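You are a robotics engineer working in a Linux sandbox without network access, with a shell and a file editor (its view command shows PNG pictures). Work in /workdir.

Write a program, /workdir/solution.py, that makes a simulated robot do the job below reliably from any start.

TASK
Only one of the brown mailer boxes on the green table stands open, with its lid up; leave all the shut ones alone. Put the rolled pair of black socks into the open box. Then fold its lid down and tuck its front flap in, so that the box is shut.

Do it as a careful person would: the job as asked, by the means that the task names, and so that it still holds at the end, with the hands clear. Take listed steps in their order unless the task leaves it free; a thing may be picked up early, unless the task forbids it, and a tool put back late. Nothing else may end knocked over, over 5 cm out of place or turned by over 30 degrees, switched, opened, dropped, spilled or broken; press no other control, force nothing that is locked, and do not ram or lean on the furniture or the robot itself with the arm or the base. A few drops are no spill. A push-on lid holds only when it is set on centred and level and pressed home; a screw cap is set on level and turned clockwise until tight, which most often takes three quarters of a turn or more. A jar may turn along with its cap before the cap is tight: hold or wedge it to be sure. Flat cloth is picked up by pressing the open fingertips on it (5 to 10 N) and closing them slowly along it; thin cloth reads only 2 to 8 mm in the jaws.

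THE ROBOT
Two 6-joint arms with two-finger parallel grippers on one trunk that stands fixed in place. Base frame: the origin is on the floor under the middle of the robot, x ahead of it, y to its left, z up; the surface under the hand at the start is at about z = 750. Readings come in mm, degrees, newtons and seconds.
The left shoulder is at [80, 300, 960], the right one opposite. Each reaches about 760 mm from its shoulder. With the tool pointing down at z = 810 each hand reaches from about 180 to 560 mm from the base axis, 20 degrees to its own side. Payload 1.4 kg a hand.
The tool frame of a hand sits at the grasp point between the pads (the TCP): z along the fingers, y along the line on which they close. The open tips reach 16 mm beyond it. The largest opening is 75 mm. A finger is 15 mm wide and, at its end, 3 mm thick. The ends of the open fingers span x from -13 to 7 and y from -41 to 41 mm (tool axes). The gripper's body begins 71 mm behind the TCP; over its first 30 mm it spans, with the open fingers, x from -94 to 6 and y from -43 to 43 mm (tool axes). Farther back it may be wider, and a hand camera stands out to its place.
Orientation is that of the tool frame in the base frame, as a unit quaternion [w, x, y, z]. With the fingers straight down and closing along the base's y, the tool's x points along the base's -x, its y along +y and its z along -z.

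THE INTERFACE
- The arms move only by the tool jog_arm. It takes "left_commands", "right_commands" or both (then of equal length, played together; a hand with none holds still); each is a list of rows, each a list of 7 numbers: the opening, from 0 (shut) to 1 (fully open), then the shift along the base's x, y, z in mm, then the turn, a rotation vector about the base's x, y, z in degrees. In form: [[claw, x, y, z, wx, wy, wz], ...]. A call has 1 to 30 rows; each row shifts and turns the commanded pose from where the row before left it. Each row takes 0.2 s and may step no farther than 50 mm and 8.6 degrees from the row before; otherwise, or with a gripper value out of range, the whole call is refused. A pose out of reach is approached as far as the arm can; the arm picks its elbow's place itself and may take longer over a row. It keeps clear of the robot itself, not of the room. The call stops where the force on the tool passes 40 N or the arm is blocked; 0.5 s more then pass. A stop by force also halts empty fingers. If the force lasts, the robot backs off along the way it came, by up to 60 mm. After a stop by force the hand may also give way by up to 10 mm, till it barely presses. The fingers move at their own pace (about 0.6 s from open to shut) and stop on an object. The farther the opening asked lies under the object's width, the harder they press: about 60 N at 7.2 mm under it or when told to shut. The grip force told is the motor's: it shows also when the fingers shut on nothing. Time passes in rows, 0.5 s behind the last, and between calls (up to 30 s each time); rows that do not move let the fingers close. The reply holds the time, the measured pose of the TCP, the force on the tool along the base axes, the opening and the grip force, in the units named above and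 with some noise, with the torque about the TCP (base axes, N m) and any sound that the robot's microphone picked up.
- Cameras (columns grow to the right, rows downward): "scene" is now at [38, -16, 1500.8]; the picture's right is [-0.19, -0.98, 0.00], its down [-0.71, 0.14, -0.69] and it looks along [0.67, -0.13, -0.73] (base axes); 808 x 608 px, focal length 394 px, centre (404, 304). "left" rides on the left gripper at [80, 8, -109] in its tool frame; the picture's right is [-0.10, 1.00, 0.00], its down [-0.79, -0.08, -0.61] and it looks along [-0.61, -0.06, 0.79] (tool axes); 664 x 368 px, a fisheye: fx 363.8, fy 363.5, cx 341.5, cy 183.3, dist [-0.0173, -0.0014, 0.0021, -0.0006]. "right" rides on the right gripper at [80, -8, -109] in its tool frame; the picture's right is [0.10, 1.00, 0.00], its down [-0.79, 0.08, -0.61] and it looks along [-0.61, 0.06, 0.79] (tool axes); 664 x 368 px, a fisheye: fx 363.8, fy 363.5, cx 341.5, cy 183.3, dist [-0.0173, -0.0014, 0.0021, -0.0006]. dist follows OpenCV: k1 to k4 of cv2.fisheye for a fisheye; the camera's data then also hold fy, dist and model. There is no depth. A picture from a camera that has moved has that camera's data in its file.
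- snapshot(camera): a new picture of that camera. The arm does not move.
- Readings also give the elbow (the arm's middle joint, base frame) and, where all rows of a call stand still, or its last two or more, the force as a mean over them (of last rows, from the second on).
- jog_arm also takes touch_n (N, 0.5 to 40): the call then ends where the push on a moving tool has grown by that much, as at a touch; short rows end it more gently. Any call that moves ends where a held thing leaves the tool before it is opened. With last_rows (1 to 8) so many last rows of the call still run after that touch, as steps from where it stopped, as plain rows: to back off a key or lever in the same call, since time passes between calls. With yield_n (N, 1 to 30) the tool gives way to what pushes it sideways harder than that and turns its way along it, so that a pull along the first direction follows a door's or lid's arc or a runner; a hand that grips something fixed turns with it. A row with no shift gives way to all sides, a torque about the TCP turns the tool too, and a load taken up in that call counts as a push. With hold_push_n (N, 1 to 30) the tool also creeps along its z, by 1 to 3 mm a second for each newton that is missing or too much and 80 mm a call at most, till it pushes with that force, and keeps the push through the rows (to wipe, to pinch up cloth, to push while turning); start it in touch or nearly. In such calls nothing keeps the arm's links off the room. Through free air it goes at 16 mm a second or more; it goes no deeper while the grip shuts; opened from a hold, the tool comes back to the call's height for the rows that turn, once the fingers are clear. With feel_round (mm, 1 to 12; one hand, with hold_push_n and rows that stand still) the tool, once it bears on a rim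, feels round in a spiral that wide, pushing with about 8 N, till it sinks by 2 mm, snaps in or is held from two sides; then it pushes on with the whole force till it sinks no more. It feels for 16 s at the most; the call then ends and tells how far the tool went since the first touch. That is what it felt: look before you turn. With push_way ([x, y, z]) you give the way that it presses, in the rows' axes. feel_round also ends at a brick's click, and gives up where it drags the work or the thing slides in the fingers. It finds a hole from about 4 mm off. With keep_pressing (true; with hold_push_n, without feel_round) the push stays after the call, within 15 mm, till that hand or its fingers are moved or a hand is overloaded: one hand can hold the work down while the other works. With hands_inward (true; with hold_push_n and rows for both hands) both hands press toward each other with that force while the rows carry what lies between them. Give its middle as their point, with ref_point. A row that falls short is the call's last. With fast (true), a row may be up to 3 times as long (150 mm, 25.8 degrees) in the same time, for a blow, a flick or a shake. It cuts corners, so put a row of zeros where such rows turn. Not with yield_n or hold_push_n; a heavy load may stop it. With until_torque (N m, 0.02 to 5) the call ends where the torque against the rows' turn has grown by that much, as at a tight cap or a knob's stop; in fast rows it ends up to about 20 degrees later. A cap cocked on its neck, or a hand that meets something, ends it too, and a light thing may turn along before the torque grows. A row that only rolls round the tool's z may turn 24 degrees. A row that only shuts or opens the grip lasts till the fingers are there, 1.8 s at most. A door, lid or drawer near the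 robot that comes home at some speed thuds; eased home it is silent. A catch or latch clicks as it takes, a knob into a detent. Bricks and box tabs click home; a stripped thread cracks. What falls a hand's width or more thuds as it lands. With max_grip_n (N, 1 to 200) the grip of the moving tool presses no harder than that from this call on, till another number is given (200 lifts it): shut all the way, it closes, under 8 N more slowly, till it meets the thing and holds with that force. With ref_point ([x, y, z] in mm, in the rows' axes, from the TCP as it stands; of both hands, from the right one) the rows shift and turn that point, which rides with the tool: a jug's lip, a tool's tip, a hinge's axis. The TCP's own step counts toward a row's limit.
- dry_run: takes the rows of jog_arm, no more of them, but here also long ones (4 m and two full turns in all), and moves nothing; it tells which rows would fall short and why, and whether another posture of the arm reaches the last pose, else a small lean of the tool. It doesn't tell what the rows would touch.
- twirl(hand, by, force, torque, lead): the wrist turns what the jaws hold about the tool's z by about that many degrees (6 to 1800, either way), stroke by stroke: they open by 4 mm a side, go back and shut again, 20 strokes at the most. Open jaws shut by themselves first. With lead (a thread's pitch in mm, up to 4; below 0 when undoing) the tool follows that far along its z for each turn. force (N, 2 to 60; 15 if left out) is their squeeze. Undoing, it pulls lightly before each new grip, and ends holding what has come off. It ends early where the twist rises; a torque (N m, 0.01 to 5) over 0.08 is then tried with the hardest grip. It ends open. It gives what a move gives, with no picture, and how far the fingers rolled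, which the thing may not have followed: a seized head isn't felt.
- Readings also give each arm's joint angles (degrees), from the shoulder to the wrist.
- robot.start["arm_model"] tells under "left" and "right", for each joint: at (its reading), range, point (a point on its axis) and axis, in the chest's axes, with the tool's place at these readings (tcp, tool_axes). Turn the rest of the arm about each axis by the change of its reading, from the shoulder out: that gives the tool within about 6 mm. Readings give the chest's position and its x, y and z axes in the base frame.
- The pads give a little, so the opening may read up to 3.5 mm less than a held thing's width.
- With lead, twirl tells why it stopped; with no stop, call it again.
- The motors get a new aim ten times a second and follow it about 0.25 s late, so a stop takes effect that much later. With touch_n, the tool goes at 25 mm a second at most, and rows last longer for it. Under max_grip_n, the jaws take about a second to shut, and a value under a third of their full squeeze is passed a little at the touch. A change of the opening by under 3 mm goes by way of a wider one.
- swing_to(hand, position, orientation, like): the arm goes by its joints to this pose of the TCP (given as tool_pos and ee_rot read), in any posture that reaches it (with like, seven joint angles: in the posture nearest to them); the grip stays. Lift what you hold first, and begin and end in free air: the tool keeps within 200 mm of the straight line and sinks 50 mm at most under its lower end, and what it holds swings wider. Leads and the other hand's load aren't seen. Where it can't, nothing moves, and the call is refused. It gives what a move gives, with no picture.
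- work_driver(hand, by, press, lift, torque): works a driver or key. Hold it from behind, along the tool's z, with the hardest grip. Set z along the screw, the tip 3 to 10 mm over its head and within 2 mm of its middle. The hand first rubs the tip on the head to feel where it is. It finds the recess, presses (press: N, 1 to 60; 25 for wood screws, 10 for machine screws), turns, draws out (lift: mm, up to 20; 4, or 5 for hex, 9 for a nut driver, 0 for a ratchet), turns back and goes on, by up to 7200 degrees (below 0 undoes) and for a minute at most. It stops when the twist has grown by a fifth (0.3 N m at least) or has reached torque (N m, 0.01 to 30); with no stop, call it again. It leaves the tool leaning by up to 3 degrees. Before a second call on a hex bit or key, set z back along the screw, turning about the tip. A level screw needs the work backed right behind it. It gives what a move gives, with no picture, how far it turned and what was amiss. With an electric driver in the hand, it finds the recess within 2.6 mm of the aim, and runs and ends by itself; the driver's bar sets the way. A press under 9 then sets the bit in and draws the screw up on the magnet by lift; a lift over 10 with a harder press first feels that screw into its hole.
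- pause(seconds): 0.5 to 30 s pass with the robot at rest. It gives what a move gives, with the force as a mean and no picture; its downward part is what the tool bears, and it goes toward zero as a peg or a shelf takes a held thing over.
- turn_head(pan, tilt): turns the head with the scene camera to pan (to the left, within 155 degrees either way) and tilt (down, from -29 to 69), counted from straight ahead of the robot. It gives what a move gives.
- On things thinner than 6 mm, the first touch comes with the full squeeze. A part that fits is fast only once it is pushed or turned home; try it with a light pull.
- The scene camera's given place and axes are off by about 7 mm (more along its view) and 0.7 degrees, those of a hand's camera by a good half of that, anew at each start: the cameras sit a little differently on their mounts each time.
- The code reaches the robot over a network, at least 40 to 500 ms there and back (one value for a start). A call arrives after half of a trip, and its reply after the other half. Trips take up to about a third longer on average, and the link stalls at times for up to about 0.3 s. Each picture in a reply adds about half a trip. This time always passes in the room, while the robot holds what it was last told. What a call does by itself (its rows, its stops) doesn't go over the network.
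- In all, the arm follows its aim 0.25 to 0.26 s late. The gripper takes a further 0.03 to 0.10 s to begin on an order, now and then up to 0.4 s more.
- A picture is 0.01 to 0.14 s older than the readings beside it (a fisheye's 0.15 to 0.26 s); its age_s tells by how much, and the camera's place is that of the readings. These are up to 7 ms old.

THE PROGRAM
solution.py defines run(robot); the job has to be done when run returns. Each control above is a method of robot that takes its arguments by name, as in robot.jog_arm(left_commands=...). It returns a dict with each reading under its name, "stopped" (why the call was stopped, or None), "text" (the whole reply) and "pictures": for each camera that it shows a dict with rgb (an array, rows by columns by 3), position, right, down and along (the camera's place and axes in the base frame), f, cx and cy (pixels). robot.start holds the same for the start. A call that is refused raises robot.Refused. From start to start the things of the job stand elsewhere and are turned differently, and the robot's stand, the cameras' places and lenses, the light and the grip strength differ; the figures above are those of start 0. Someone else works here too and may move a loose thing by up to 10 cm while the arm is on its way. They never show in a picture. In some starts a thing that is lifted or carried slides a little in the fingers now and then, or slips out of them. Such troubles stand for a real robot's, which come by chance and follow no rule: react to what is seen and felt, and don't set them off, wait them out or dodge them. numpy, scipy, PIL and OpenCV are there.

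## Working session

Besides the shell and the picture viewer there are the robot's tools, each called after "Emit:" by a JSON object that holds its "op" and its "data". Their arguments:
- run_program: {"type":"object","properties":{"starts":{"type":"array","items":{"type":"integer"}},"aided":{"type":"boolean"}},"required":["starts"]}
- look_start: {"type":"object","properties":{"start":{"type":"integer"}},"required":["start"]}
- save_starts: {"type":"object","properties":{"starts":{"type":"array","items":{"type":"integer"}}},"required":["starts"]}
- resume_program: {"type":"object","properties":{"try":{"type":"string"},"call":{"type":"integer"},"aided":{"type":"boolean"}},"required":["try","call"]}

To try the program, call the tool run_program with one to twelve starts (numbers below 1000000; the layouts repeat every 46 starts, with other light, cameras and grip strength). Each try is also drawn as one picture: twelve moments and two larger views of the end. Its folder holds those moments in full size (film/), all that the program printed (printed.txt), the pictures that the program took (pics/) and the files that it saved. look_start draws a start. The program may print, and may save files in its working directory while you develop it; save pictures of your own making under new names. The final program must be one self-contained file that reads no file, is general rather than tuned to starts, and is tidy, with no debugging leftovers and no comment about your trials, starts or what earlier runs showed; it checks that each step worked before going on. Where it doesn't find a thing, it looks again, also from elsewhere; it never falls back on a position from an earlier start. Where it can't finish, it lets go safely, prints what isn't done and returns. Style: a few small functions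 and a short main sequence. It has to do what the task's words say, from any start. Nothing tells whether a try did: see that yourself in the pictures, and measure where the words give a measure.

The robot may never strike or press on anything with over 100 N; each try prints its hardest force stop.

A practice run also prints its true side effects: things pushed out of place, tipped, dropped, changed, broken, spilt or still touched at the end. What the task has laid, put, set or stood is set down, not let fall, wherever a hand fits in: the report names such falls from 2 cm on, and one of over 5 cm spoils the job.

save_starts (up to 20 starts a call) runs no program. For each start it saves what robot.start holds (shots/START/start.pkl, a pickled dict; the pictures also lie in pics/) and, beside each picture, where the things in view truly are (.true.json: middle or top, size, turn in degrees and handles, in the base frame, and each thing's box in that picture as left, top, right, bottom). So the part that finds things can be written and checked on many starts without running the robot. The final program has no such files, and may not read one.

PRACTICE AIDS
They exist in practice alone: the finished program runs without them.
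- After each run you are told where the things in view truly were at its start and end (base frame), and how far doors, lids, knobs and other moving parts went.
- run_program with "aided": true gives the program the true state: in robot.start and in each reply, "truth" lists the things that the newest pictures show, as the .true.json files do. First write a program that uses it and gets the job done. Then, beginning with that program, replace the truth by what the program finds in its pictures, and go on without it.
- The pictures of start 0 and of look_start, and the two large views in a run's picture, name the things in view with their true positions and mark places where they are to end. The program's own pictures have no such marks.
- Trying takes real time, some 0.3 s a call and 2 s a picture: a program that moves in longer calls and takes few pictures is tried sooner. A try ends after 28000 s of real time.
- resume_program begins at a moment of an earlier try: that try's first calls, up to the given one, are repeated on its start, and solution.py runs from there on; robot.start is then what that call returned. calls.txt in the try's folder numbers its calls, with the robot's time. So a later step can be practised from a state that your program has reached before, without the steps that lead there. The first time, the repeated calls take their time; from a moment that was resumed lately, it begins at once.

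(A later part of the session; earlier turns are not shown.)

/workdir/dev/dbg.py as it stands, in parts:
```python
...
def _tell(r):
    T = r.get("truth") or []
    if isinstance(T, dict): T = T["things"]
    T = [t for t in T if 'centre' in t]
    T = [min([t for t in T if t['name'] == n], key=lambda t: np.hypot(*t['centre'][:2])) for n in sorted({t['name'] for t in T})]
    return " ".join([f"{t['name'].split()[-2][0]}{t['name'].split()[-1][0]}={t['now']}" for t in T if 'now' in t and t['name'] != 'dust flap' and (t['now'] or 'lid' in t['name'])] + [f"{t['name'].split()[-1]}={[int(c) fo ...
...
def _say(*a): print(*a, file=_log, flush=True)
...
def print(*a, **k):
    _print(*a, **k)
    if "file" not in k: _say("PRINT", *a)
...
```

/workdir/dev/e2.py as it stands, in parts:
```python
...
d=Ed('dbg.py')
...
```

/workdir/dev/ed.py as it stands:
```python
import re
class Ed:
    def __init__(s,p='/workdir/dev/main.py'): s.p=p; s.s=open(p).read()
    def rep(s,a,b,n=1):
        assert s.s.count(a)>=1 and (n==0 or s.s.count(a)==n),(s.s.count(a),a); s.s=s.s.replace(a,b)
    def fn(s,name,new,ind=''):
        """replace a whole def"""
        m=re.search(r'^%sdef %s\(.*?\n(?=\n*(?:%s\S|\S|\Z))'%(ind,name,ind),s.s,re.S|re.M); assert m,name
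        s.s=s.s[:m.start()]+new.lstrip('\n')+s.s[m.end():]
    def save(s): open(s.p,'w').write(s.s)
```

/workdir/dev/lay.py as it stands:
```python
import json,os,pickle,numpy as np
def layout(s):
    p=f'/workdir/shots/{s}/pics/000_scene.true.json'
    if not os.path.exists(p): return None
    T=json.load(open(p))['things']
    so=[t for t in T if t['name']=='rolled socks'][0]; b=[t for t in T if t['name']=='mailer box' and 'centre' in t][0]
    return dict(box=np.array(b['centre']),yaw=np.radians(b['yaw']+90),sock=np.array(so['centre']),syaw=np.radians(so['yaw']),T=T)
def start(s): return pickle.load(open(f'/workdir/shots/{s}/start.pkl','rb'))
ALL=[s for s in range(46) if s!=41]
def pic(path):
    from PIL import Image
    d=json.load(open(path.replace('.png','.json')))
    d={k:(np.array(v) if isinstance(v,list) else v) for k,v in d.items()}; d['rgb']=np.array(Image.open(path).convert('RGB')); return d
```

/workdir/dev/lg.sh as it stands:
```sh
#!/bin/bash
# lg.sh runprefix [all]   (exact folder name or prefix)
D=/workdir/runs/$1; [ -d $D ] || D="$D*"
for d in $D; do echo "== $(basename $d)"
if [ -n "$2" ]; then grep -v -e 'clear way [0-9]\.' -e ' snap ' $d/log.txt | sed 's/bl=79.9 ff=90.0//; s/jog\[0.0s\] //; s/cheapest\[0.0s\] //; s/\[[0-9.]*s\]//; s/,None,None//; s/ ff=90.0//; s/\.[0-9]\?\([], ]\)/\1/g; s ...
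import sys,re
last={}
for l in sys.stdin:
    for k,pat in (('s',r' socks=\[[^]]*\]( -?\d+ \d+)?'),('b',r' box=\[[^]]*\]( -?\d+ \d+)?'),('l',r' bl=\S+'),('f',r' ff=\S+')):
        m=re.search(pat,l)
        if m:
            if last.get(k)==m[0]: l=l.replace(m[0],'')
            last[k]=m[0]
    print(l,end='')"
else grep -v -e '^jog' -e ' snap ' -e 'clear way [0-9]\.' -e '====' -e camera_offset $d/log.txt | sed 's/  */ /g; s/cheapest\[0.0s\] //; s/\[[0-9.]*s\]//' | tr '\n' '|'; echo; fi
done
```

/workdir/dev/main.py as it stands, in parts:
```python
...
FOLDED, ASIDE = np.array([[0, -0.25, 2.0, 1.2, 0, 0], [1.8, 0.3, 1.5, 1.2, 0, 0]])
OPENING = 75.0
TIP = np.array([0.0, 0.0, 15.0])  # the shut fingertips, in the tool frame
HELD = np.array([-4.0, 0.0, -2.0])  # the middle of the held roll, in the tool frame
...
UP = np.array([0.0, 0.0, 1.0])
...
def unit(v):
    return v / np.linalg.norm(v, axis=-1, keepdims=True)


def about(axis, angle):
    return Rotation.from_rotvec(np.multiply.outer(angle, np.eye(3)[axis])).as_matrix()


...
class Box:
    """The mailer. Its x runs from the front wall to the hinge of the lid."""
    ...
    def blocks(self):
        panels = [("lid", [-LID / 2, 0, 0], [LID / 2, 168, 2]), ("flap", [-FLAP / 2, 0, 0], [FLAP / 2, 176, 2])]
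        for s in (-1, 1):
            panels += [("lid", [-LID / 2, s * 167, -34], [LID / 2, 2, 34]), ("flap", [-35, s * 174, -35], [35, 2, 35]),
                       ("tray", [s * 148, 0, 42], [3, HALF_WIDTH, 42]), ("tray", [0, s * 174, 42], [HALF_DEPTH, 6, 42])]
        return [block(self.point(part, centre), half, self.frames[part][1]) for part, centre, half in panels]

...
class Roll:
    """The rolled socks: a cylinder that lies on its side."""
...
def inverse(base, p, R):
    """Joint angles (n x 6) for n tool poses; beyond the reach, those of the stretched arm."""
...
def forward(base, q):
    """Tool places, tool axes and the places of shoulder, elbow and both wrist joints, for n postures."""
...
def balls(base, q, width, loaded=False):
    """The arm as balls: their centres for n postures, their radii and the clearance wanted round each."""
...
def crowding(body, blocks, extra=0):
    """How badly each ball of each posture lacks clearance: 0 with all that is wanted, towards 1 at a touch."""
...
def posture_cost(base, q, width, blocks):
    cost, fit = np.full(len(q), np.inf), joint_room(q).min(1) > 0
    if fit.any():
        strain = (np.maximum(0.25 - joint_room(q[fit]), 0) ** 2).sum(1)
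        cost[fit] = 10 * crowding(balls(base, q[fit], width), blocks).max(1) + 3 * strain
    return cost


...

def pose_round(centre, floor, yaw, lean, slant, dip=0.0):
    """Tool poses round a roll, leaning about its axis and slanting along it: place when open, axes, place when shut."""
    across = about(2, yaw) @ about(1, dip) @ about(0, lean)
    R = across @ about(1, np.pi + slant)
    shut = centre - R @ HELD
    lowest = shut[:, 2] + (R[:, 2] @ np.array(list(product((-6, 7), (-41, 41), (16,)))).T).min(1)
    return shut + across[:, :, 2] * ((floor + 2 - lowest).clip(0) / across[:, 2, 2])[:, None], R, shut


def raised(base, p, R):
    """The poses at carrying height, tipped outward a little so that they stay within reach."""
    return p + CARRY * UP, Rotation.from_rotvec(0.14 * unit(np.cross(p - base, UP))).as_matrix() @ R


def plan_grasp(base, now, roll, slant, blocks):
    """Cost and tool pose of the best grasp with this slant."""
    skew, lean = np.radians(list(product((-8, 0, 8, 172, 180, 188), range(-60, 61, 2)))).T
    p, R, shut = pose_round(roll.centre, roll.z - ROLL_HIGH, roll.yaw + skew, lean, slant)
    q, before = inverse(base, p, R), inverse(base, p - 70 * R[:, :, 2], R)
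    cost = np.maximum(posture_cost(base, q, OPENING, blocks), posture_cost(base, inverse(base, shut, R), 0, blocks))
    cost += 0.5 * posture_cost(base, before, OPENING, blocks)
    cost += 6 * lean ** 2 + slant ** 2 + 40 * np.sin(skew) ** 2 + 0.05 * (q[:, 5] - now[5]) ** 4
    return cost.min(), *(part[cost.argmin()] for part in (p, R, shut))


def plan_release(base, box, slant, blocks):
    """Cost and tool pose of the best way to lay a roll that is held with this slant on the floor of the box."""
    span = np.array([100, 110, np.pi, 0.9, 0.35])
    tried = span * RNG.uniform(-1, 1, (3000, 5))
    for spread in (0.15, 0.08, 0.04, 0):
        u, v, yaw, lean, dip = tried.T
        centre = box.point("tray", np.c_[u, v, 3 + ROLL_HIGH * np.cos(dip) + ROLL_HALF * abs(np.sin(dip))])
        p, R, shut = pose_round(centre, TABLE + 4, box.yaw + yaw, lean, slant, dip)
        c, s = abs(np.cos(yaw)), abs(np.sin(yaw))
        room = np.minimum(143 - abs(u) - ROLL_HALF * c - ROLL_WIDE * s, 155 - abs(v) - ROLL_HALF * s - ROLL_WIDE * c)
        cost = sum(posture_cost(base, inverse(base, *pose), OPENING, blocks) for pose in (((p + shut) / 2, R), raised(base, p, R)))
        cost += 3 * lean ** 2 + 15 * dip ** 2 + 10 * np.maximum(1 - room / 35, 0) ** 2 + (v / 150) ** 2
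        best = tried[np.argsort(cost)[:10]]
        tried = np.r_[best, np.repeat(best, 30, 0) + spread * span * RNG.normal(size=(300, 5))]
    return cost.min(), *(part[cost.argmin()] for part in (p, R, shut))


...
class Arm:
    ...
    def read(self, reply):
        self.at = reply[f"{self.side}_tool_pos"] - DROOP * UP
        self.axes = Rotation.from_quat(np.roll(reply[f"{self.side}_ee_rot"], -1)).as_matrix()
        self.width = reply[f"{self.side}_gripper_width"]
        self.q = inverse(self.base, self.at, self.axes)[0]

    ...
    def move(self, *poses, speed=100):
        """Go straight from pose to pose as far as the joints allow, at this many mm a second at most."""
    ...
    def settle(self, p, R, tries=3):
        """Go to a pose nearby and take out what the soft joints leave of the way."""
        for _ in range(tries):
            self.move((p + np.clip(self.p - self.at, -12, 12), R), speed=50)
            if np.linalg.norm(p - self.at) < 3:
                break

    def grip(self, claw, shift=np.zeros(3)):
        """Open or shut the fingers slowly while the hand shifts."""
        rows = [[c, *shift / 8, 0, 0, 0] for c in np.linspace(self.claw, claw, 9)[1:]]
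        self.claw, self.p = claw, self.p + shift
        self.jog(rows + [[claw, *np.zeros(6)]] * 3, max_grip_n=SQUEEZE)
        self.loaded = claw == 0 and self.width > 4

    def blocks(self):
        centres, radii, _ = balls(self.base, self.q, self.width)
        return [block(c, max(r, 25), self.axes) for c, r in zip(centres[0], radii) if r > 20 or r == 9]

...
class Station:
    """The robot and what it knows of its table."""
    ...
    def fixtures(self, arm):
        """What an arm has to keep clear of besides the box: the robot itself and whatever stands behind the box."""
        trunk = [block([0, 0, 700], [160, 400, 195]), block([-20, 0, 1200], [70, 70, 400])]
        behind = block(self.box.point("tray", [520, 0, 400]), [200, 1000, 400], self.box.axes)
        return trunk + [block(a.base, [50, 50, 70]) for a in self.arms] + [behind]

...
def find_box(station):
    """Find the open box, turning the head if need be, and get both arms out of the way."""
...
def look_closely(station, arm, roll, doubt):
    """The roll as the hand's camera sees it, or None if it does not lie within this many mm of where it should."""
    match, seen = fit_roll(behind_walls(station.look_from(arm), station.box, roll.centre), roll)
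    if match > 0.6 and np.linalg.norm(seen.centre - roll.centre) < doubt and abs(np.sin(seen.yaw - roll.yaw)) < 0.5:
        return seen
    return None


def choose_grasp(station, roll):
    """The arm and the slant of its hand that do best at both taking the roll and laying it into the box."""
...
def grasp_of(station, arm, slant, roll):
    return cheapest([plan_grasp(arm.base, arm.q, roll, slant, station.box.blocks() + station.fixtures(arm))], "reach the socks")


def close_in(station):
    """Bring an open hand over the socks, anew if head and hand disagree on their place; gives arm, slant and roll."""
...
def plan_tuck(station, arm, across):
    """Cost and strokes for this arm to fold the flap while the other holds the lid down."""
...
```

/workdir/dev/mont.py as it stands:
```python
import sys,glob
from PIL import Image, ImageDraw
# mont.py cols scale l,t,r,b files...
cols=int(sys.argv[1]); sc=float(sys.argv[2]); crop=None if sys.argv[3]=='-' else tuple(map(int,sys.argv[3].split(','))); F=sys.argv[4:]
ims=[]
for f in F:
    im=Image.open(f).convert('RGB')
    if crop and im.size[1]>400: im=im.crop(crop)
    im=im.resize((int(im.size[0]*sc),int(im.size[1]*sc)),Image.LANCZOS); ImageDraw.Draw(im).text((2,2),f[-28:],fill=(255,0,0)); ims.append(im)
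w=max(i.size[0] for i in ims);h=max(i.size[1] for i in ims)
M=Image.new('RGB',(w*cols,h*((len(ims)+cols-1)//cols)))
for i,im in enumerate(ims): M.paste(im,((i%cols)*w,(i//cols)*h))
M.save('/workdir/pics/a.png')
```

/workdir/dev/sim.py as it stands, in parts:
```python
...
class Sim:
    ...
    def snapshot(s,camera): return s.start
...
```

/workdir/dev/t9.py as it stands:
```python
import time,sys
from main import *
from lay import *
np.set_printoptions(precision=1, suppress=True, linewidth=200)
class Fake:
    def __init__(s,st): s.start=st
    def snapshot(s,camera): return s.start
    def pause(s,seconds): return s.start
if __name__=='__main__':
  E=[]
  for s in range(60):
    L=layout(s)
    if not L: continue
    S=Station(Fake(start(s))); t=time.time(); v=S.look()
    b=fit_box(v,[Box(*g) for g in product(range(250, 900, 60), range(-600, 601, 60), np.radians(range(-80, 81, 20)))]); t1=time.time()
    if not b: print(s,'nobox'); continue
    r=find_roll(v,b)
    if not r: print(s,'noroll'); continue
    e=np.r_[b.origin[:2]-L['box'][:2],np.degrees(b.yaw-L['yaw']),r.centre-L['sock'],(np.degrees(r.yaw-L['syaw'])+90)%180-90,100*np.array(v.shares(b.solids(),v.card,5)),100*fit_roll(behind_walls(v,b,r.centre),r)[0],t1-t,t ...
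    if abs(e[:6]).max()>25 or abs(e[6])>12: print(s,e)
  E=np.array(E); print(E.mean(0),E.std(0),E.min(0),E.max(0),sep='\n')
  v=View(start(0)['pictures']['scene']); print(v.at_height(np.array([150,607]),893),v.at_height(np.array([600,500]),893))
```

View /workdir/runs/015_start12/film.png

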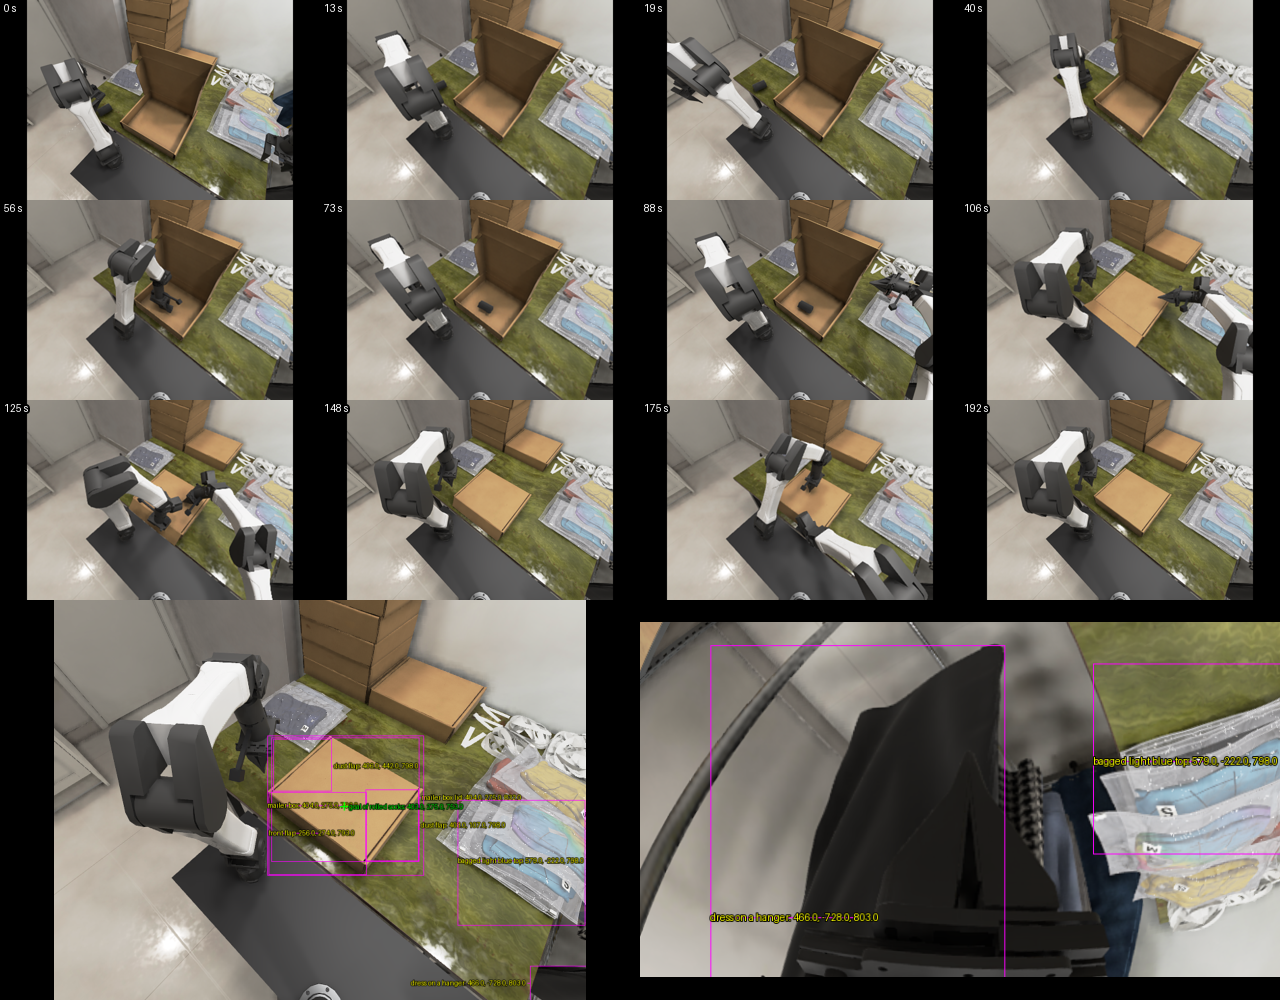

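```bash
cd /workdir/dev; grep -n -o -e '#[0-9]* [lr] ' -e 'ff=[0-9.]*' ../runs/015_start12/log.txt | tr '\n' ' ' | cut -c1-900; echo; cat > e3.py <<'E'
from ed import *
e=Ed()
e.fn('pose_round','''
def pose_round(centre, floor, yaw, lean, slant, dip=0.0):
    """Tool poses round a roll, leaning about its axis and slanting along it: place when open, axes, place when shut."""
    def above_floor(width):
        tips = np.array(list(product((-6, 7), (-3 - width / 2, 3 + width / 2), (16,))))
        return p + np.outer((floor - p[:, 2] - (R[:, 2] @ tips.T).min(1)).clip(0), UP)
    R = about(2, yaw) @ about(1, dip) @ about(0, lean) @ about(1, np.pi + slant)
    p = centre - R @ HELD
    return above_floor(OPENING), R, above_floor(SQUEEZED)
''')
e.rep('OPENING = 75.0\n','OPENING, SQUEEZED = 75.0, 30.0  # the jaws when open and on the roll\n')
e.rep('inverse(base, shut, R), 0, blocks))','inverse(base, shut, R), SQUEEZED, blocks))')
e.rep('''        cost = sum(posture_cost(base, inverse(base, *pose), OPENING, blocks) for pose in (((p + shut) / 2, R), raised(base, p, R)))
''','''        cost = posture_cost(base, inverse(base, shut, R), 2 * SQUEEZED, blocks)
        cost += posture_cost(base, inverse(base, *raised(base, p, R)), OPENING, blocks)
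''')
e.save()
E
python3 e3.py; cat > t18.py <<'E'
from main import *
from lay import *
from t9 import Fake
import main
main.camera_offset=lambda *a: np.zeros(3)
for s in ALL:
    L=layout(s); S=Station(Fake(start(s))); S.box=Box(*L['box'][:2],L['yaw']); roll=Roll(*L['sock'][:2],773.5,L['syaw'])
    arm,sl=choose_grasp(S,roll); bl=S.box.blocks()+S.fixtures(arm)
    c,p,R,sh=plan_grasp(arm.base,arm.q,roll,sl,bl); c2,p2,R2,_=plan_release(arm.base,S.box,sl,bl)
    l=np.degrees(np.arcsin(abs(R[2,1])))
    if l>25 or c2>1 or c>2: print(s,f'd={np.linalg.norm((roll.centre-arm.base)[:2]):.0f} slant {np.degrees(sl):.0f} lean {l:.0f} cost {c:.1f} | release lean {np.degrees(np.arcsin(abs(R2[2,1]))):.0f} cost {c2:.1f}')
E
OMP_NUM_THREADS=1 python3 t18.py
cat > x1.py <<'E'
def _run(robot):
    S = Station(robot); find_box(S)
    arm, slant, roll = close_in(S)
    home = None
    for name, press, stage, force in (("A", 0, 0, 8), ("B", 12, 0, 8), ("C", 12, 1, 8), ("D", 12, 0, 12), ("E", 22, 0, 8)):
        globals()["SQUEEZE"] = force
        p, R, _ = grasp_of(S, arm, slant, roll)
        arm.settle(p - 45 * R[:, 2], R, tries=1)
        roll = look_closely(S, arm, roll, 45)
        p, R, shut = grasp_of(S, arm, slant, roll)
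        home = home or (p, R, shut)
        arm.settle(p - 35 * R[:, 2], R); arm.settle(p, R, tries=2)
        def say(w): _say("X", name, w, arm.at, arm.at - arm.p, arm.width, _tell(robot.last).split("socks")[-1])
        _say("X plan", p, shut, np.degrees(np.arcsin(R[2, 1]))); say("open")
        arm.move((arm.p + shut - p - press * UP, R), speed=50); say("press")
        if stage: arm.grip(0.62); say("half")
        arm.grip(0); say("shut")
        arm.move((shut + 45 * UP, R)); arm.read(robot.pause(seconds=3)); say("lift")
        p, R, shut = home
        arm.move((shut - 10 * R[:, 2] * [1, 1, 0], R), speed=40); arm.grip(1, p - shut); arm.move((shut + 80 * unit(UP - R[:, 2]), R), speed=60); say("back")
E
cat main.py dbg.py x1.py > ../solution.py
```

```text
3:ff=90.0 5:#3 l  5:ff=90.0 7:#4 l  7:ff=90.0 8:#5 r  8:ff=90.0 10:#6 r  10:ff=90.0 11:ff=90.0 14:ff=90.0 17:#12 l  17:ff=90.0 18:ff=90.0 24:#15 l  24:ff=90.0 25:#16 l  25:ff=90.0 26:ff=90.0 31:#19 l  31:ff=90.0 32:ff=90.0 35:#22 l  35:ff=90.0 36:#23 l  36:ff=90.0 37:#24 l  37:ff=90.0 38:#25 l  38:ff=90.0 42:#26 l  42:ff=90.0 43:ff=90.0 45:#29 l  45:ff=90.0 46:#30 l  46:ff=90.0 47:#31 l  47:ff=90.0 48:#32 l  48:ff=90.0 49:#33 l  49:ff=90.0 50:ff=90.0 52:#36 l  52:ff=90.0 54:#37 l  54:ff=90.0 56:#38 l  56:ff=90.0 57:ff=90.0 59:ff=90.0 66:#43 l  66:ff=90.0 68:#44 r  68:ff=90.0 69:ff=90.0 72:#47 r  72:ff=109.4 73:ff=109.4 78:#51 l  78:ff=109.4 80:#52 r  80:ff=109.4 82:#53 l  82:ff=109.4 83:ff=109.4 85:#56 r  85:ff=109.4 86:#57 r  86:ff=109.5 87:#58 l  87:ff=41.8 88:#59 l  88:ff=39.2 89:#60 l  89:ff=33.3 90:#61 l  90:ff=27.9 91:#62 l  91:ff=23.6 92:#63 l  92:ff=23.6 93:#64 l  93:ff=23.6 94:#

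7 d=701 slant -48 lean 26 cost 2.1 | release lean 19 cost 0.4
8 d=699 slant -48 lean 30 cost 2.6 | release lean 14 cost 4.8
9 d=665 slant -48 lean 4 cost 2.6 | release lean 1 cost 0.0
10 d=670 slant -48 lean 0 cost 1.0 | release lean 28 cost 1.4
14 d=597 slant -6 lean 42 cost 3.7 | release lean 1 cost 0.0
15 d=693 slant -36 lean 40 cost 4.4 | release lean 1 cost 3.8
16 d=646 slant -36 lean 26 cost 1.9 | release lean 25 cost 0.8
18 d=713 slant -48 lean 32 cost 2.8 | release lean 5 cost 0.1
22 d=670 slant 6 lean 34 cost 2.6 | release lean 23 cost 0.6
24 d=711 slant -18 lean 46 cost 4.3 | release lean 0 cost 0.0
26 d=712 slant -48 lean 30 cost 2.7 | release lean 1 cost 0.0
27 d=727 slant -24 lean 52 cost 5.4 | release lean 1 cost 0.0
30 d=602 slant -42 lean 2 cost 0.6 | release lean 25 cost 1.3
34 d=672 slant -42 lean 26 cost 1.9 | release lean 0 cost 0.0
36 d=553 slant -24 lean 4 cost 0.4 | release lean 29 cost 1.3
39 d=683 slant -36 lean 28 cost 2.0 | release lean 1 cost 0.0
42 d=721 slant -30 lean 48 cost 4.7 | release lean 15 cost 0.3
43 d=615 slant 0 lean 30 cost 3.4 | release lean 4 cost 0.0
```

Emit:
{"op": "run_program", "data": {"starts": [24], "aided": true}}

```text
start 24: the program crashed; ended at 63 s after 30 calls; force stops 0; side effects: none; picture: runs/016_start24/film.png
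truly, at the start (base frame, mm): rolled socks middle [766.0, 220.0, 780.0], turned -91.0 degrees; mailer box top [508.0, 1.0, 753.0], turned -135.0 degrees; mailer box lid middle [596.0, -87.0, 979.0], turned to 79.9 degrees (shut 0.0, open 112.0); front flap middle [570.0, -60.0, 1166.0], turned to 90.0 degrees (shut 0.0, open 90.0); dust flap middle [455.0, -182.0, 971.0], turned to 0.0 degrees (shut 0.0, open 60.0); bagged grey top middle [345.0, -473.0, 783.0], turned -136.0 degrees; bagged light blue top middle [323.0, -495.0, 798.0], turned -133.0 degrees; bagged black top middle [370.0, -488.0, 764.0], turned -137.0 degrees; bagged rainbow top middle [335.0, -563.0, 815.0], turned -138.0 degrees; mailer box middle [508.0, 1.0, 792.0], turned -135.0 degrees; bagged orange sweatshirt middle [534.0, -647.0, 775.0], turned -138.0 degrees; dust flap middle [691.0, 54.0, 971.0], turned to 0.0 degrees (shut 0.0, open 60.0); bagged yellow top middle [510.0, -688.0, 797.0], turned -147.0 degrees
truly, at the end (base frame, mm): rolled socks middle [785.0, 220.0, 777.0]; mailer box top [508.0, 1.0, 753.0], turned -135.0 degrees; mailer box lid middle [596.0, -87.0, 979.0], turned to 79.9 degrees (shut 0.0, open 112.0); front flap middle [570.0, -60.0, 1166.0], turned to 90.0 degrees (shut 0.0, open 90.0); bagged light blue top middle [323.0, -495.0, 798.0], turned -133.0 degrees; dust flap middle [691.0, 54.0, 971.0], turned to 0.0 degrees (shut 0.0, open 60.0); bagged grey top middle [345.0, -473.0, 783.0], turned -136.0 degrees; bagged rainbow top middle [335.0, -563.0, 815.0], turned -138.0 degrees; bagged black top middle [370.0, -488.0, 764.0], turned -137.0 degrees; bagged navy top middle [986.0, 113.0, 782.0], turned -133.0 degrees; dust flap middle [455.0, -182.0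, 971.0], turned to 0.0 degrees (shut 0.0, open 60.0); mailer box middle [508.0, 1.0, 792.0], turned -135.0 degrees; bagged checked shirt middle [1035.0, 84.0, 763.0], turned -134.0 degrees; bagged yellow top middle [510.0, -688.0, 797.0], turned -147.0 degrees; bagged orange sweatshirt middle [534.0, -647.0, 775.0], turned -138.0 degrees
truly, parts that move: mailer box lid turns from 0 (shut) to 112 (open) degrees: 79.9 at the start, 79.9 to 79.9 on the way, 79.9 at the end; front flap turns from 0 (shut) to 90 (open) degrees: 90 at the start, 90 to 90 on the way, 90 at the end; dust flap turns from 0 (shut) to 60 (open) degrees: 0 at the start, 0 to 0 on the way, 0 at the end; dust flap turns from 0 (shut) to 60 (open) degrees: 0 at the start, 0 to 0 on the way, 0 at the end; dust flap turns from 0 (shut) to 60 (open) degrees: 0 at the start, 0 to 0 on the way, 0 at the end
Traceback (most recent call last):
  File "solution.py", line 891, in run
    _run(_Spy(robot))
    ~~~~^^^^^^^^^^^^^
  File "solution.py", line 901, in _run
    p, R, shut = grasp_of(S, arm, slant, roll)
                 ~~~~~~~~^^^^^^^^^^^^^^^^^^^^^
  File "solution.py", line 659, in grasp_of
    return cheapest([plan_grasp(arm.base, arm.q, roll, slant, station.box.blocks() + station.fixtures(arm))], "reach the socks")
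  File "solution.py", line 871, in g
    t = _time.process_time(); r = f(*a, **k); m = show(r, *a)
                                  ~^^^^^^^^^
  File "solution.py", line 291, in cheapest
    raise Trouble(f"no hand can {what}")
<run_path>.Trouble: no hand can reach the socks
```

```bash
cd /workdir/dev; ./lg.sh 016 all | grep -e '^X' -e choose -e fit_roll
```

```text
choose_grasp left -18
fit_roll 0.89 [767 221 786] 89
fit_roll 0.89 [769 216 784] 91
X plan [771 220 802] [771 220 785] 47.99999999999999
X A open [772 220 802] [0 0 4] 75 =[798 219 777]
X A press [772 219 789] [0 0 8] 75 =[798 219 777]
X A shut [774 219 788] [2 0 7] 11 =[793 220 775]
X A lift [765 222 811] [-5 2 -19] 7 =[780 223 788]
X A back [738 231 848] [-1 -1 -9] 75 =[785 220 777]
fit_roll 0.88 [800 208 775] 78
```

```bash
cd /workdir/dev; ls ../runs/016_start24/pics/*.png | xargs -n1 basename | tr '\n' ' '; python3 -c "
from lay import *
print([t for t in layout(24)['T'] if 'sock' in t['name']])"; python3 mont.py 2 0.8 - $(ls ../runs/016_start24/pics/*left.png | tail -3) ../runs/016_start24/film/$(ls ../runs/016_start24/film | sed -n 9p)
```

```text
000_left.png 000_right.png 000_scene.png 002_scene.png 011_scene.png 013_scene.png 018_left.png 022_left.png 038_left.png [{'name': 'rolled socks', 'centre': [766.0, 220.0, 780.0], 'size': [85.0, 70.0, 59.0], 'yaw': -91.0, 'tilt': 0, 'foot_top_z': [750.0, 809.0], 'box': [303, 293, 338, 313]}]
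```

View /workdir/pics/a.png

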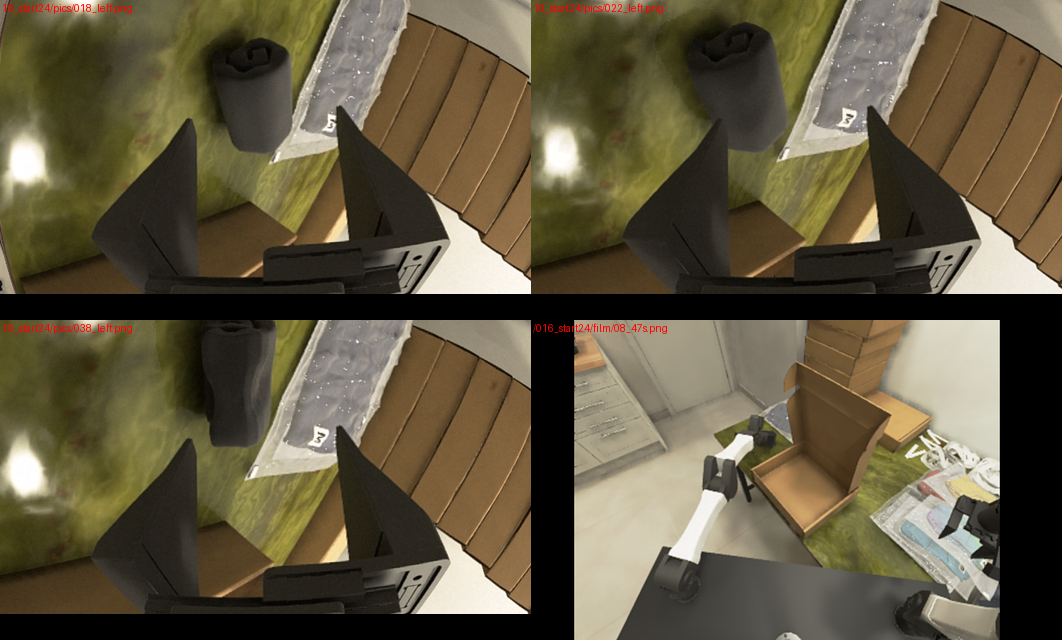

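```bash
cd /workdir/dev; cat > x1.py <<'E'
def _run(robot):
    S = Station(robot); find_box(S)
    arm, slant, roll = close_in(S)
    p, R, _ = grasp_of(S, arm, slant, roll)
    arm.settle(p - 45 * R[:, 2], R, tries=1)
    roll = look_closely(S, arm, roll, 45)
    p, R, shut = grasp_of(S, arm, slant, roll)
    def say(w): _say("X", w, arm.at, arm.at - arm.p, arm.width, robot.last["left_wrist_force"], _tell(robot.snapshot(camera="left")).split("socks")[-1])
    _say("X plan", p, shut, np.degrees(np.arcsin(R[2, 1])))
    f = unit(R[:, 1] * [1, 1, 0]); f *= np.sign(f @ R[:, 2])
    arm.settle(p - 28 * f - 25 * R[:, 2], R); say("before")
    arm.settle(p - 28 * f, R); say("open-28")
    arm.move((arm.p - 25 * UP, R), speed=40); say("press")
    for k in range(3):
        arm.move((arm.p + 7 * f, R), speed=20); say("fwd")
    arm.grip(0.7); say("52")
    arm.grip(0.5); say("37")
    arm.grip(0); say("shut")
    arm.move((shut + 45 * UP, R)); arm.read(robot.pause(seconds=3)); say("lift")
    arm.move((shut + 100 * UP, R)); arm.read(robot.pause(seconds=10)); say("lift")
    arm.move((shut - 50 * f, R)); arm.grip(1, p - shut); say("open")
E
cat main.py dbg.py x1.py > ../solution.py
```

```text
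(no output)
```

Emit:
{"op": "run_program", "data": {"starts": [24], "aided": true}}

```text
start 24: the program crashed; ended at 77 s after 45 calls; force stops 0; side effects: none; picture: runs/017_start24/film.png
truly, at the start (base frame, mm): rolled socks middle [766.0, 220.0, 780.0], turned -91.0 degrees; mailer box top [508.0, 1.0, 753.0], turned -135.0 degrees; mailer box lid middle [596.0, -87.0, 979.0], turned to 79.9 degrees (shut 0.0, open 112.0); front flap middle [570.0, -60.0, 1166.0], turned to 90.0 degrees (shut 0.0, open 90.0); dust flap middle [455.0, -182.0, 971.0], turned to 0.0 degrees (shut 0.0, open 60.0); bagged grey top middle [345.0, -473.0, 783.0], turned -136.0 degrees; bagged light blue top middle [323.0, -495.0, 798.0], turned -133.0 degrees; bagged black top middle [370.0, -488.0, 764.0], turned -137.0 degrees; bagged rainbow top middle [335.0, -563.0, 815.0], turned -138.0 degrees; mailer box middle [508.0, 1.0, 792.0], turned -135.0 degrees; bagged orange sweatshirt middle [534.0, -647.0, 775.0], turned -138.0 degrees; dust flap middle [691.0, 54.0, 971.0], turned to 0.0 degrees (shut 0.0, open 60.0); bagged yellow top middle [510.0, -688.0, 797.0], turned -147.0 degrees
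truly, at the end (base frame, mm): rolled socks middle [762.0, 242.0, 775.0]; mailer box top [508.0, 1.0, 753.0], turned -135.0 degrees; mailer box lid middle [596.0, -87.0, 979.0], turned to 79.9 degrees (shut 0.0, open 112.0); front flap middle [570.0, -60.0, 1166.0], turned to 90.0 degrees (shut 0.0, open 90.0); bagged light blue top middle [323.0, -495.0, 798.0], turned -133.0 degrees; dust flap middle [691.0, 54.0, 971.0], turned to 0.0 degrees (shut 0.0, open 60.0); bagged grey top middle [345.0, -473.0, 783.0], turned -136.0 degrees; bagged navy top middle [986.0, 113.0, 782.0], turned -133.0 degrees; bagged rainbow top middle [335.0, -563.0, 815.0], turned -138.0 degrees; bagged black top middle [370.0, -488.0, 764.0], turned -137.0 degrees; bagged checked shirt middle [1035.0, 84.0, 763.0], turned -134.0 degrees; dust flap middle [455.0, -182.0, 971.0], turned to 0.0 degrees (shut 0.0, open 60.0); mailer box middle [508.0, 1.0, 792.0], turned -135.0 degrees; bagged yellow top middle [510.0, -688.0, 797.0], turned -147.0 degrees; bagged orange sweatshirt middle [534.0, -647.0, 775.0], turned -138.0 degrees
truly, parts that move: mailer box lid turns from 0 (shut) to 112 (open) degrees: 79.9 at the start, 79.9 to 79.9 on the way, 79.9 at the end; front flap turns from 0 (shut) to 90 (open) degrees: 90 at the start, 90 to 90 on the way, 90 at the end; dust flap turns from 0 (shut) to 60 (open) degrees: 0 at the start, 0 to 0 on the way, 0 at the end; dust flap turns from 0 (shut) to 60 (open) degrees: 0 at the start, 0 to 0 on the way, 0 at the end; dust flap turns from 0 (shut) to 60 (open) degrees: 0 at the start, 0 to 0 on the way, 0 at the end
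Traceback (most recent call last):
  File "solution.py", line 891, in run
    _run(_Spy(robot))
    ~~~~^^^^^^^^^^^^^
  File "solution.py", line 911, in _run
    arm.move((shut + 100 * UP, R)); arm.read(robot.pause(seconds=10)); say("lift")
    ~~~~~~~~^^^^^^^^^^^^^^^^^^^^^^
  File "solution.py", line 486, in move
    self.jog(rows)
    ~~~~~~~~^^^^^^
  File "solution.py", line 871, in g
    t = _time.process_time(); r = f(*a, **k); m = show(r, *a)
                                  ~^^^^^^^^^
  File "solution.py", line 476, in jog
    raise Trouble(f"the {self.side} arm {reply['stopped'] or 'fell short'}")
<run_path>.Trouble: the left arm stopped in row 1 (left hand): the held thing left the tool; the commanded pose is now the measured one
```

```bash
cd /workdir/dev; ./lg.sh 017 all | grep -e '^X' -e choose -e fit_roll; python3 mont.py 4 0.5 - $(ls ../runs/017_start24/pics/*left.png | tail -12)
```

```text
choose_grasp left -18
fit_roll 0.89 [768 220 784] 89
fit_roll 0.89 [767 219 787] 90
X plan [769 222 805] [769 222 789] 48.00000000000001
X before [723 229 820] [-4 0 -13] 75 [-2 0 -1] =[766 220 780] -91 0
X open-28 [739 221 802] [0 0 8] 75 [2 0 2] =[798 219 777]
X press [742 221 788] [3 0 19] 75 [-14 2 5] =[798 219 777]
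X fwd [749 221 788] [4 0 20] 75 [-15 1 5] =[798 219 777]
X fwd [757 220 788] [4 0 19] 75 [-14 1 4] =[798 219 777]
X fwd [764 219 789] [4 -2 20] 75 [-19 2 6] =[798 219 777]
X 52 [764 220 783] [4 0 14] 56 [-13 1 3] =[795 219 775]
X 37 [765 220 784] [5 -1 16] 39 [0 0 1] =[792 219 774]
X shut [764 220 780] [4 0 11] 1 [3 0 0] =[793 223 773]
X lift [768 221 839] [0 0 5] 0 [-7 0 0] =[761 244 775]
```

View /workdir/pics/a.png

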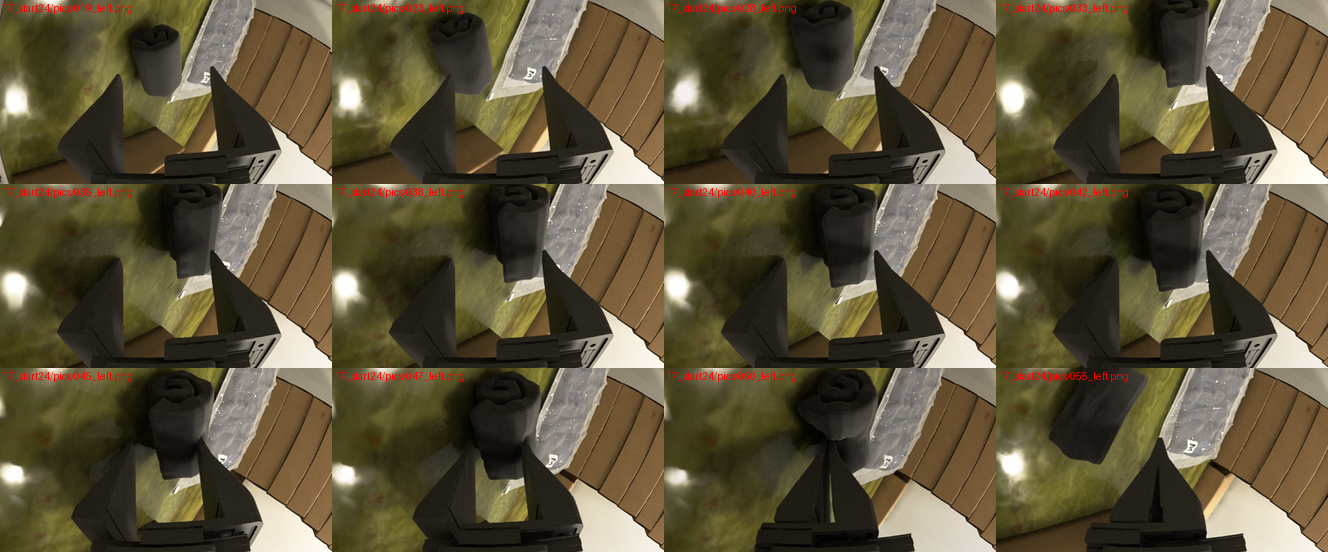

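```bash
cd /workdir/dev
cat > t19.py <<'E'
from main import *
import re,glob
from scipy.optimize import least_squares
np.set_printoptions(precision=1, suppress=True, linewidth=200)
D=[]
for f in glob.glob('../runs/01[2357]*/log.txt'):
    for l in open(f):
        m=re.search(r'err=\[([^]]*)\] ([\d.]+) q=\[([^]]*)\] F=\[([^]]*)\] w=0',l)
        if m:
            e,q,F=[np.array(x.replace(',',' ').split(),float) for x in (m[1],m[3],m[4])]
            if 17<np.linalg.norm(e)<50 and float(m[2])>1.5: D.append((e,float(m[2]),np.radians(q),F))
def pred(k,q,F):
    p,R,_=forward(np.zeros(3),q); J=(forward(np.zeros(3),q+1e-3*np.eye(6))[0]-p)
    p2,R2,_=forward(np.zeros(3),q-J@F/np.array([k[0]]*3+[k[1],k[2],k[2]])); return (p-p2)[0],np.degrees(Rotation.from_matrix(R[0]@R2[0].T).magnitude())
r=least_squares(lambda k:np.concatenate([np.r_[pred(k,q,F)[0]-e,3*(pred(k,q,F)[1]-a)] for e,a,q,F in D]),[80,20,20],loss='soft_l1',f_scale=3); print(r.x)
for e,a,q,F in D[:16]: print(np.degrees(q),F,e,a,*[np.round(x,1) for x in pred(r.x,q,F)])
E
python3 t19.py; cat > t20.py <<'E'
from main import *
from lay import *
from t9 import Fake
import main,sys
np.set_printoptions(precision=1, suppress=True, linewidth=200)
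main.camera_offset=lambda *a: np.zeros(3)
s=int(sys.argv[1]); L=layout(s); S=Station(Fake(start(s))); S.box=Box(*L['box'][:2],L['yaw'],0,80)
for arm,ac in product(S.arms,(0,110)):
    c,*r=plan_tuck(S,arm,ac); print(arm.side,ac,round(c,1))
    if not r: continue
    for q,fl in list(zip(r[1],[80,*np.linspace(80,0,7)]))[1::2]:
        b=balls(arm.base,q,0); cb=crowding(b,replace(S.box,flap=fl).blocks())[0]; cf=crowding(b,S.fixtures(arm))[0]
        print('  ',np.degrees(q).round(),forward(arm.base,q)[1][0][:,2],'box',cb.argmax(),cb.max().round(2),'fix',cf.argmax(),cf.max().round(2))
E
python3 t20.py 12
```

```text
[121.2  35.   16.1]
[ 47.  64.  44.  42. -20.  51.] [ 0.7 -0.9  7.2] [ 7.2 11.3 40.9] 4.8 [ 7.5  9.1 29.2] 4.1
[-25.   2. 146.  37.   1.  65.] [-5.9 -0.6  1.5] [-18.4   5.1  -0.2] 3.4 [-17.3   1.8  -3. ] 3.7
[-24.   3. 145.  39.   1.  65.] [-7.1  0.8  2.4] [-23.9   5.8   0.1] 4.6 [-21.5   5.6  -2.6] 4.6
[-23.   5. 144.  39.   1.  66.] [-6.7 -0.2  2.1] [-26.    7.8   0.7] 5.2 [-20.2   3.1  -2.4] 4.3
[-23.   6. 142.  40.   1.  67.] [-8.2  1.3  3. ] [-29.9   8.2   1.1] 6.1 [-25.    7.1  -2.7] 5.4
[ 71.  40.  97.  11.   6. -17.] [-6.2 -5.8  1.4] [-20.5  -2.1  -4.6] 3.6 [-17.4 -11.2 -13.4] 4.4
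[ 40.  48.  67.  63.   4. -86.] [ 1.5  4.  14.1] [ 2.4 -0.6 37.4] 2.1 [19.9 16.6 34.4] 7.2
[ 54.  57.  91. -67. -69. -43.] [-0.5  2.1  4.9] [-2.   8.6 27.4] 2.5 [ 1.1  5.9 23. ] 4.2
[-33.  34. 109. -18.  12. -79.] [ 0.1 -0.2 -2.7] [ -3.6   0.9 -18.8] 1.8 [ -3.4   3.3 -12.1] 1.9
[-36.  63.  50.  45. -16. -35.] [ 0.5 -1.1  5. ] [ 8.6 -1.9 22.6] 2.4 [ 8.6 -8.5 17.9] 3.1
[ 38.  47.  69.  62.   4. -88.] [ 1.5  4.7 15.1] [ 2.3 -0.9 37.2] 1.9 [21.5 18.9 36.3] 7.7
[-19.  22. 143. -26.  12. -61.] [-7.5  5.3  2.9] [-12.7   7.7  -9.8] 3.2 [-16.4   5.2 -12.3] 3.5
left 0 28.2
   [ -3.   1. 140.  61.  -3. -85.] [-0.4  0.1 -0.9] box 0 0.02 fix 19 0.0
   [ -8.   3. 143.  53.  -7. -87.] [-0.3  0.2 -0.9] box 0 0.11 fix 19 0.07
   [ -7. -10. 155.  39.  -7. -99.] [-0.1  0.1 -1. ] box 8 0.3 fix 23 0.41
   [ -13.  -19.  164.   27.  -12. -113.] [ 0.2  0.2 -1. ] box 8 1.01 fix 23 1.0
left 110 30.0
   [  8.   1. 140.  60.  -8. -74.] [-0.4  0.1 -0.9] box 0 0.02 fix 19 0.0
   [  4.   2. 144.  52. -10. -76.] [-0.3  0.2 -0.9] box 0 0.11 fix 19 0.07
   [  8. -11. 156.  37.  -8. -84.] [-0.1  0.1 -1. ] box 8 0.3 fix 23 0.41
   [  -6.  -20.  165.   26.  -19. -100.] [ 0.2  0.3 -0.9] box 8 1.03 fix 23 0.72
right 0 31.3
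   [ 68.  69.  33.  56. -32.  -4.] [-0.4  0.5 -0.8] box 2 0.1 fix 29 0.02
   [ 68.  68.  39.  50. -30.  -1.] [-0.3  0.5 -0.8] box 12 0.2 fix 29 0.04
   [ 73.  70.  36.  52. -10. -16.] [-0.1  0.4 -0.9] box 8 0.39 fix 21 0.34
   [ 78.  59.  63.  26.  12. -11.] [ 0.3  0.5 -0.8] box 10 0.53 fix 19 0.88
right 110 29.8
   [ 64.  50.  68.  54. -31. -10.] [-0.4  0.3 -0.8] box 2 0.06 fix 0 0.0
   [ 64.  46.  80.  40. -28.  -3.] [-0.3  0.4 -0.9] box 10 0.12 fix 29 0.11
   [ 69.  41.  90.  27. -12. -20.] [-0.1  0.4 -0.9] box 8 0.39 fix 21 0.34
   [ 74.  51.  73.  44.   7. -28.] [ 0.2  0.2 -1. ] box 8 1.01 fix 23 1.0
```

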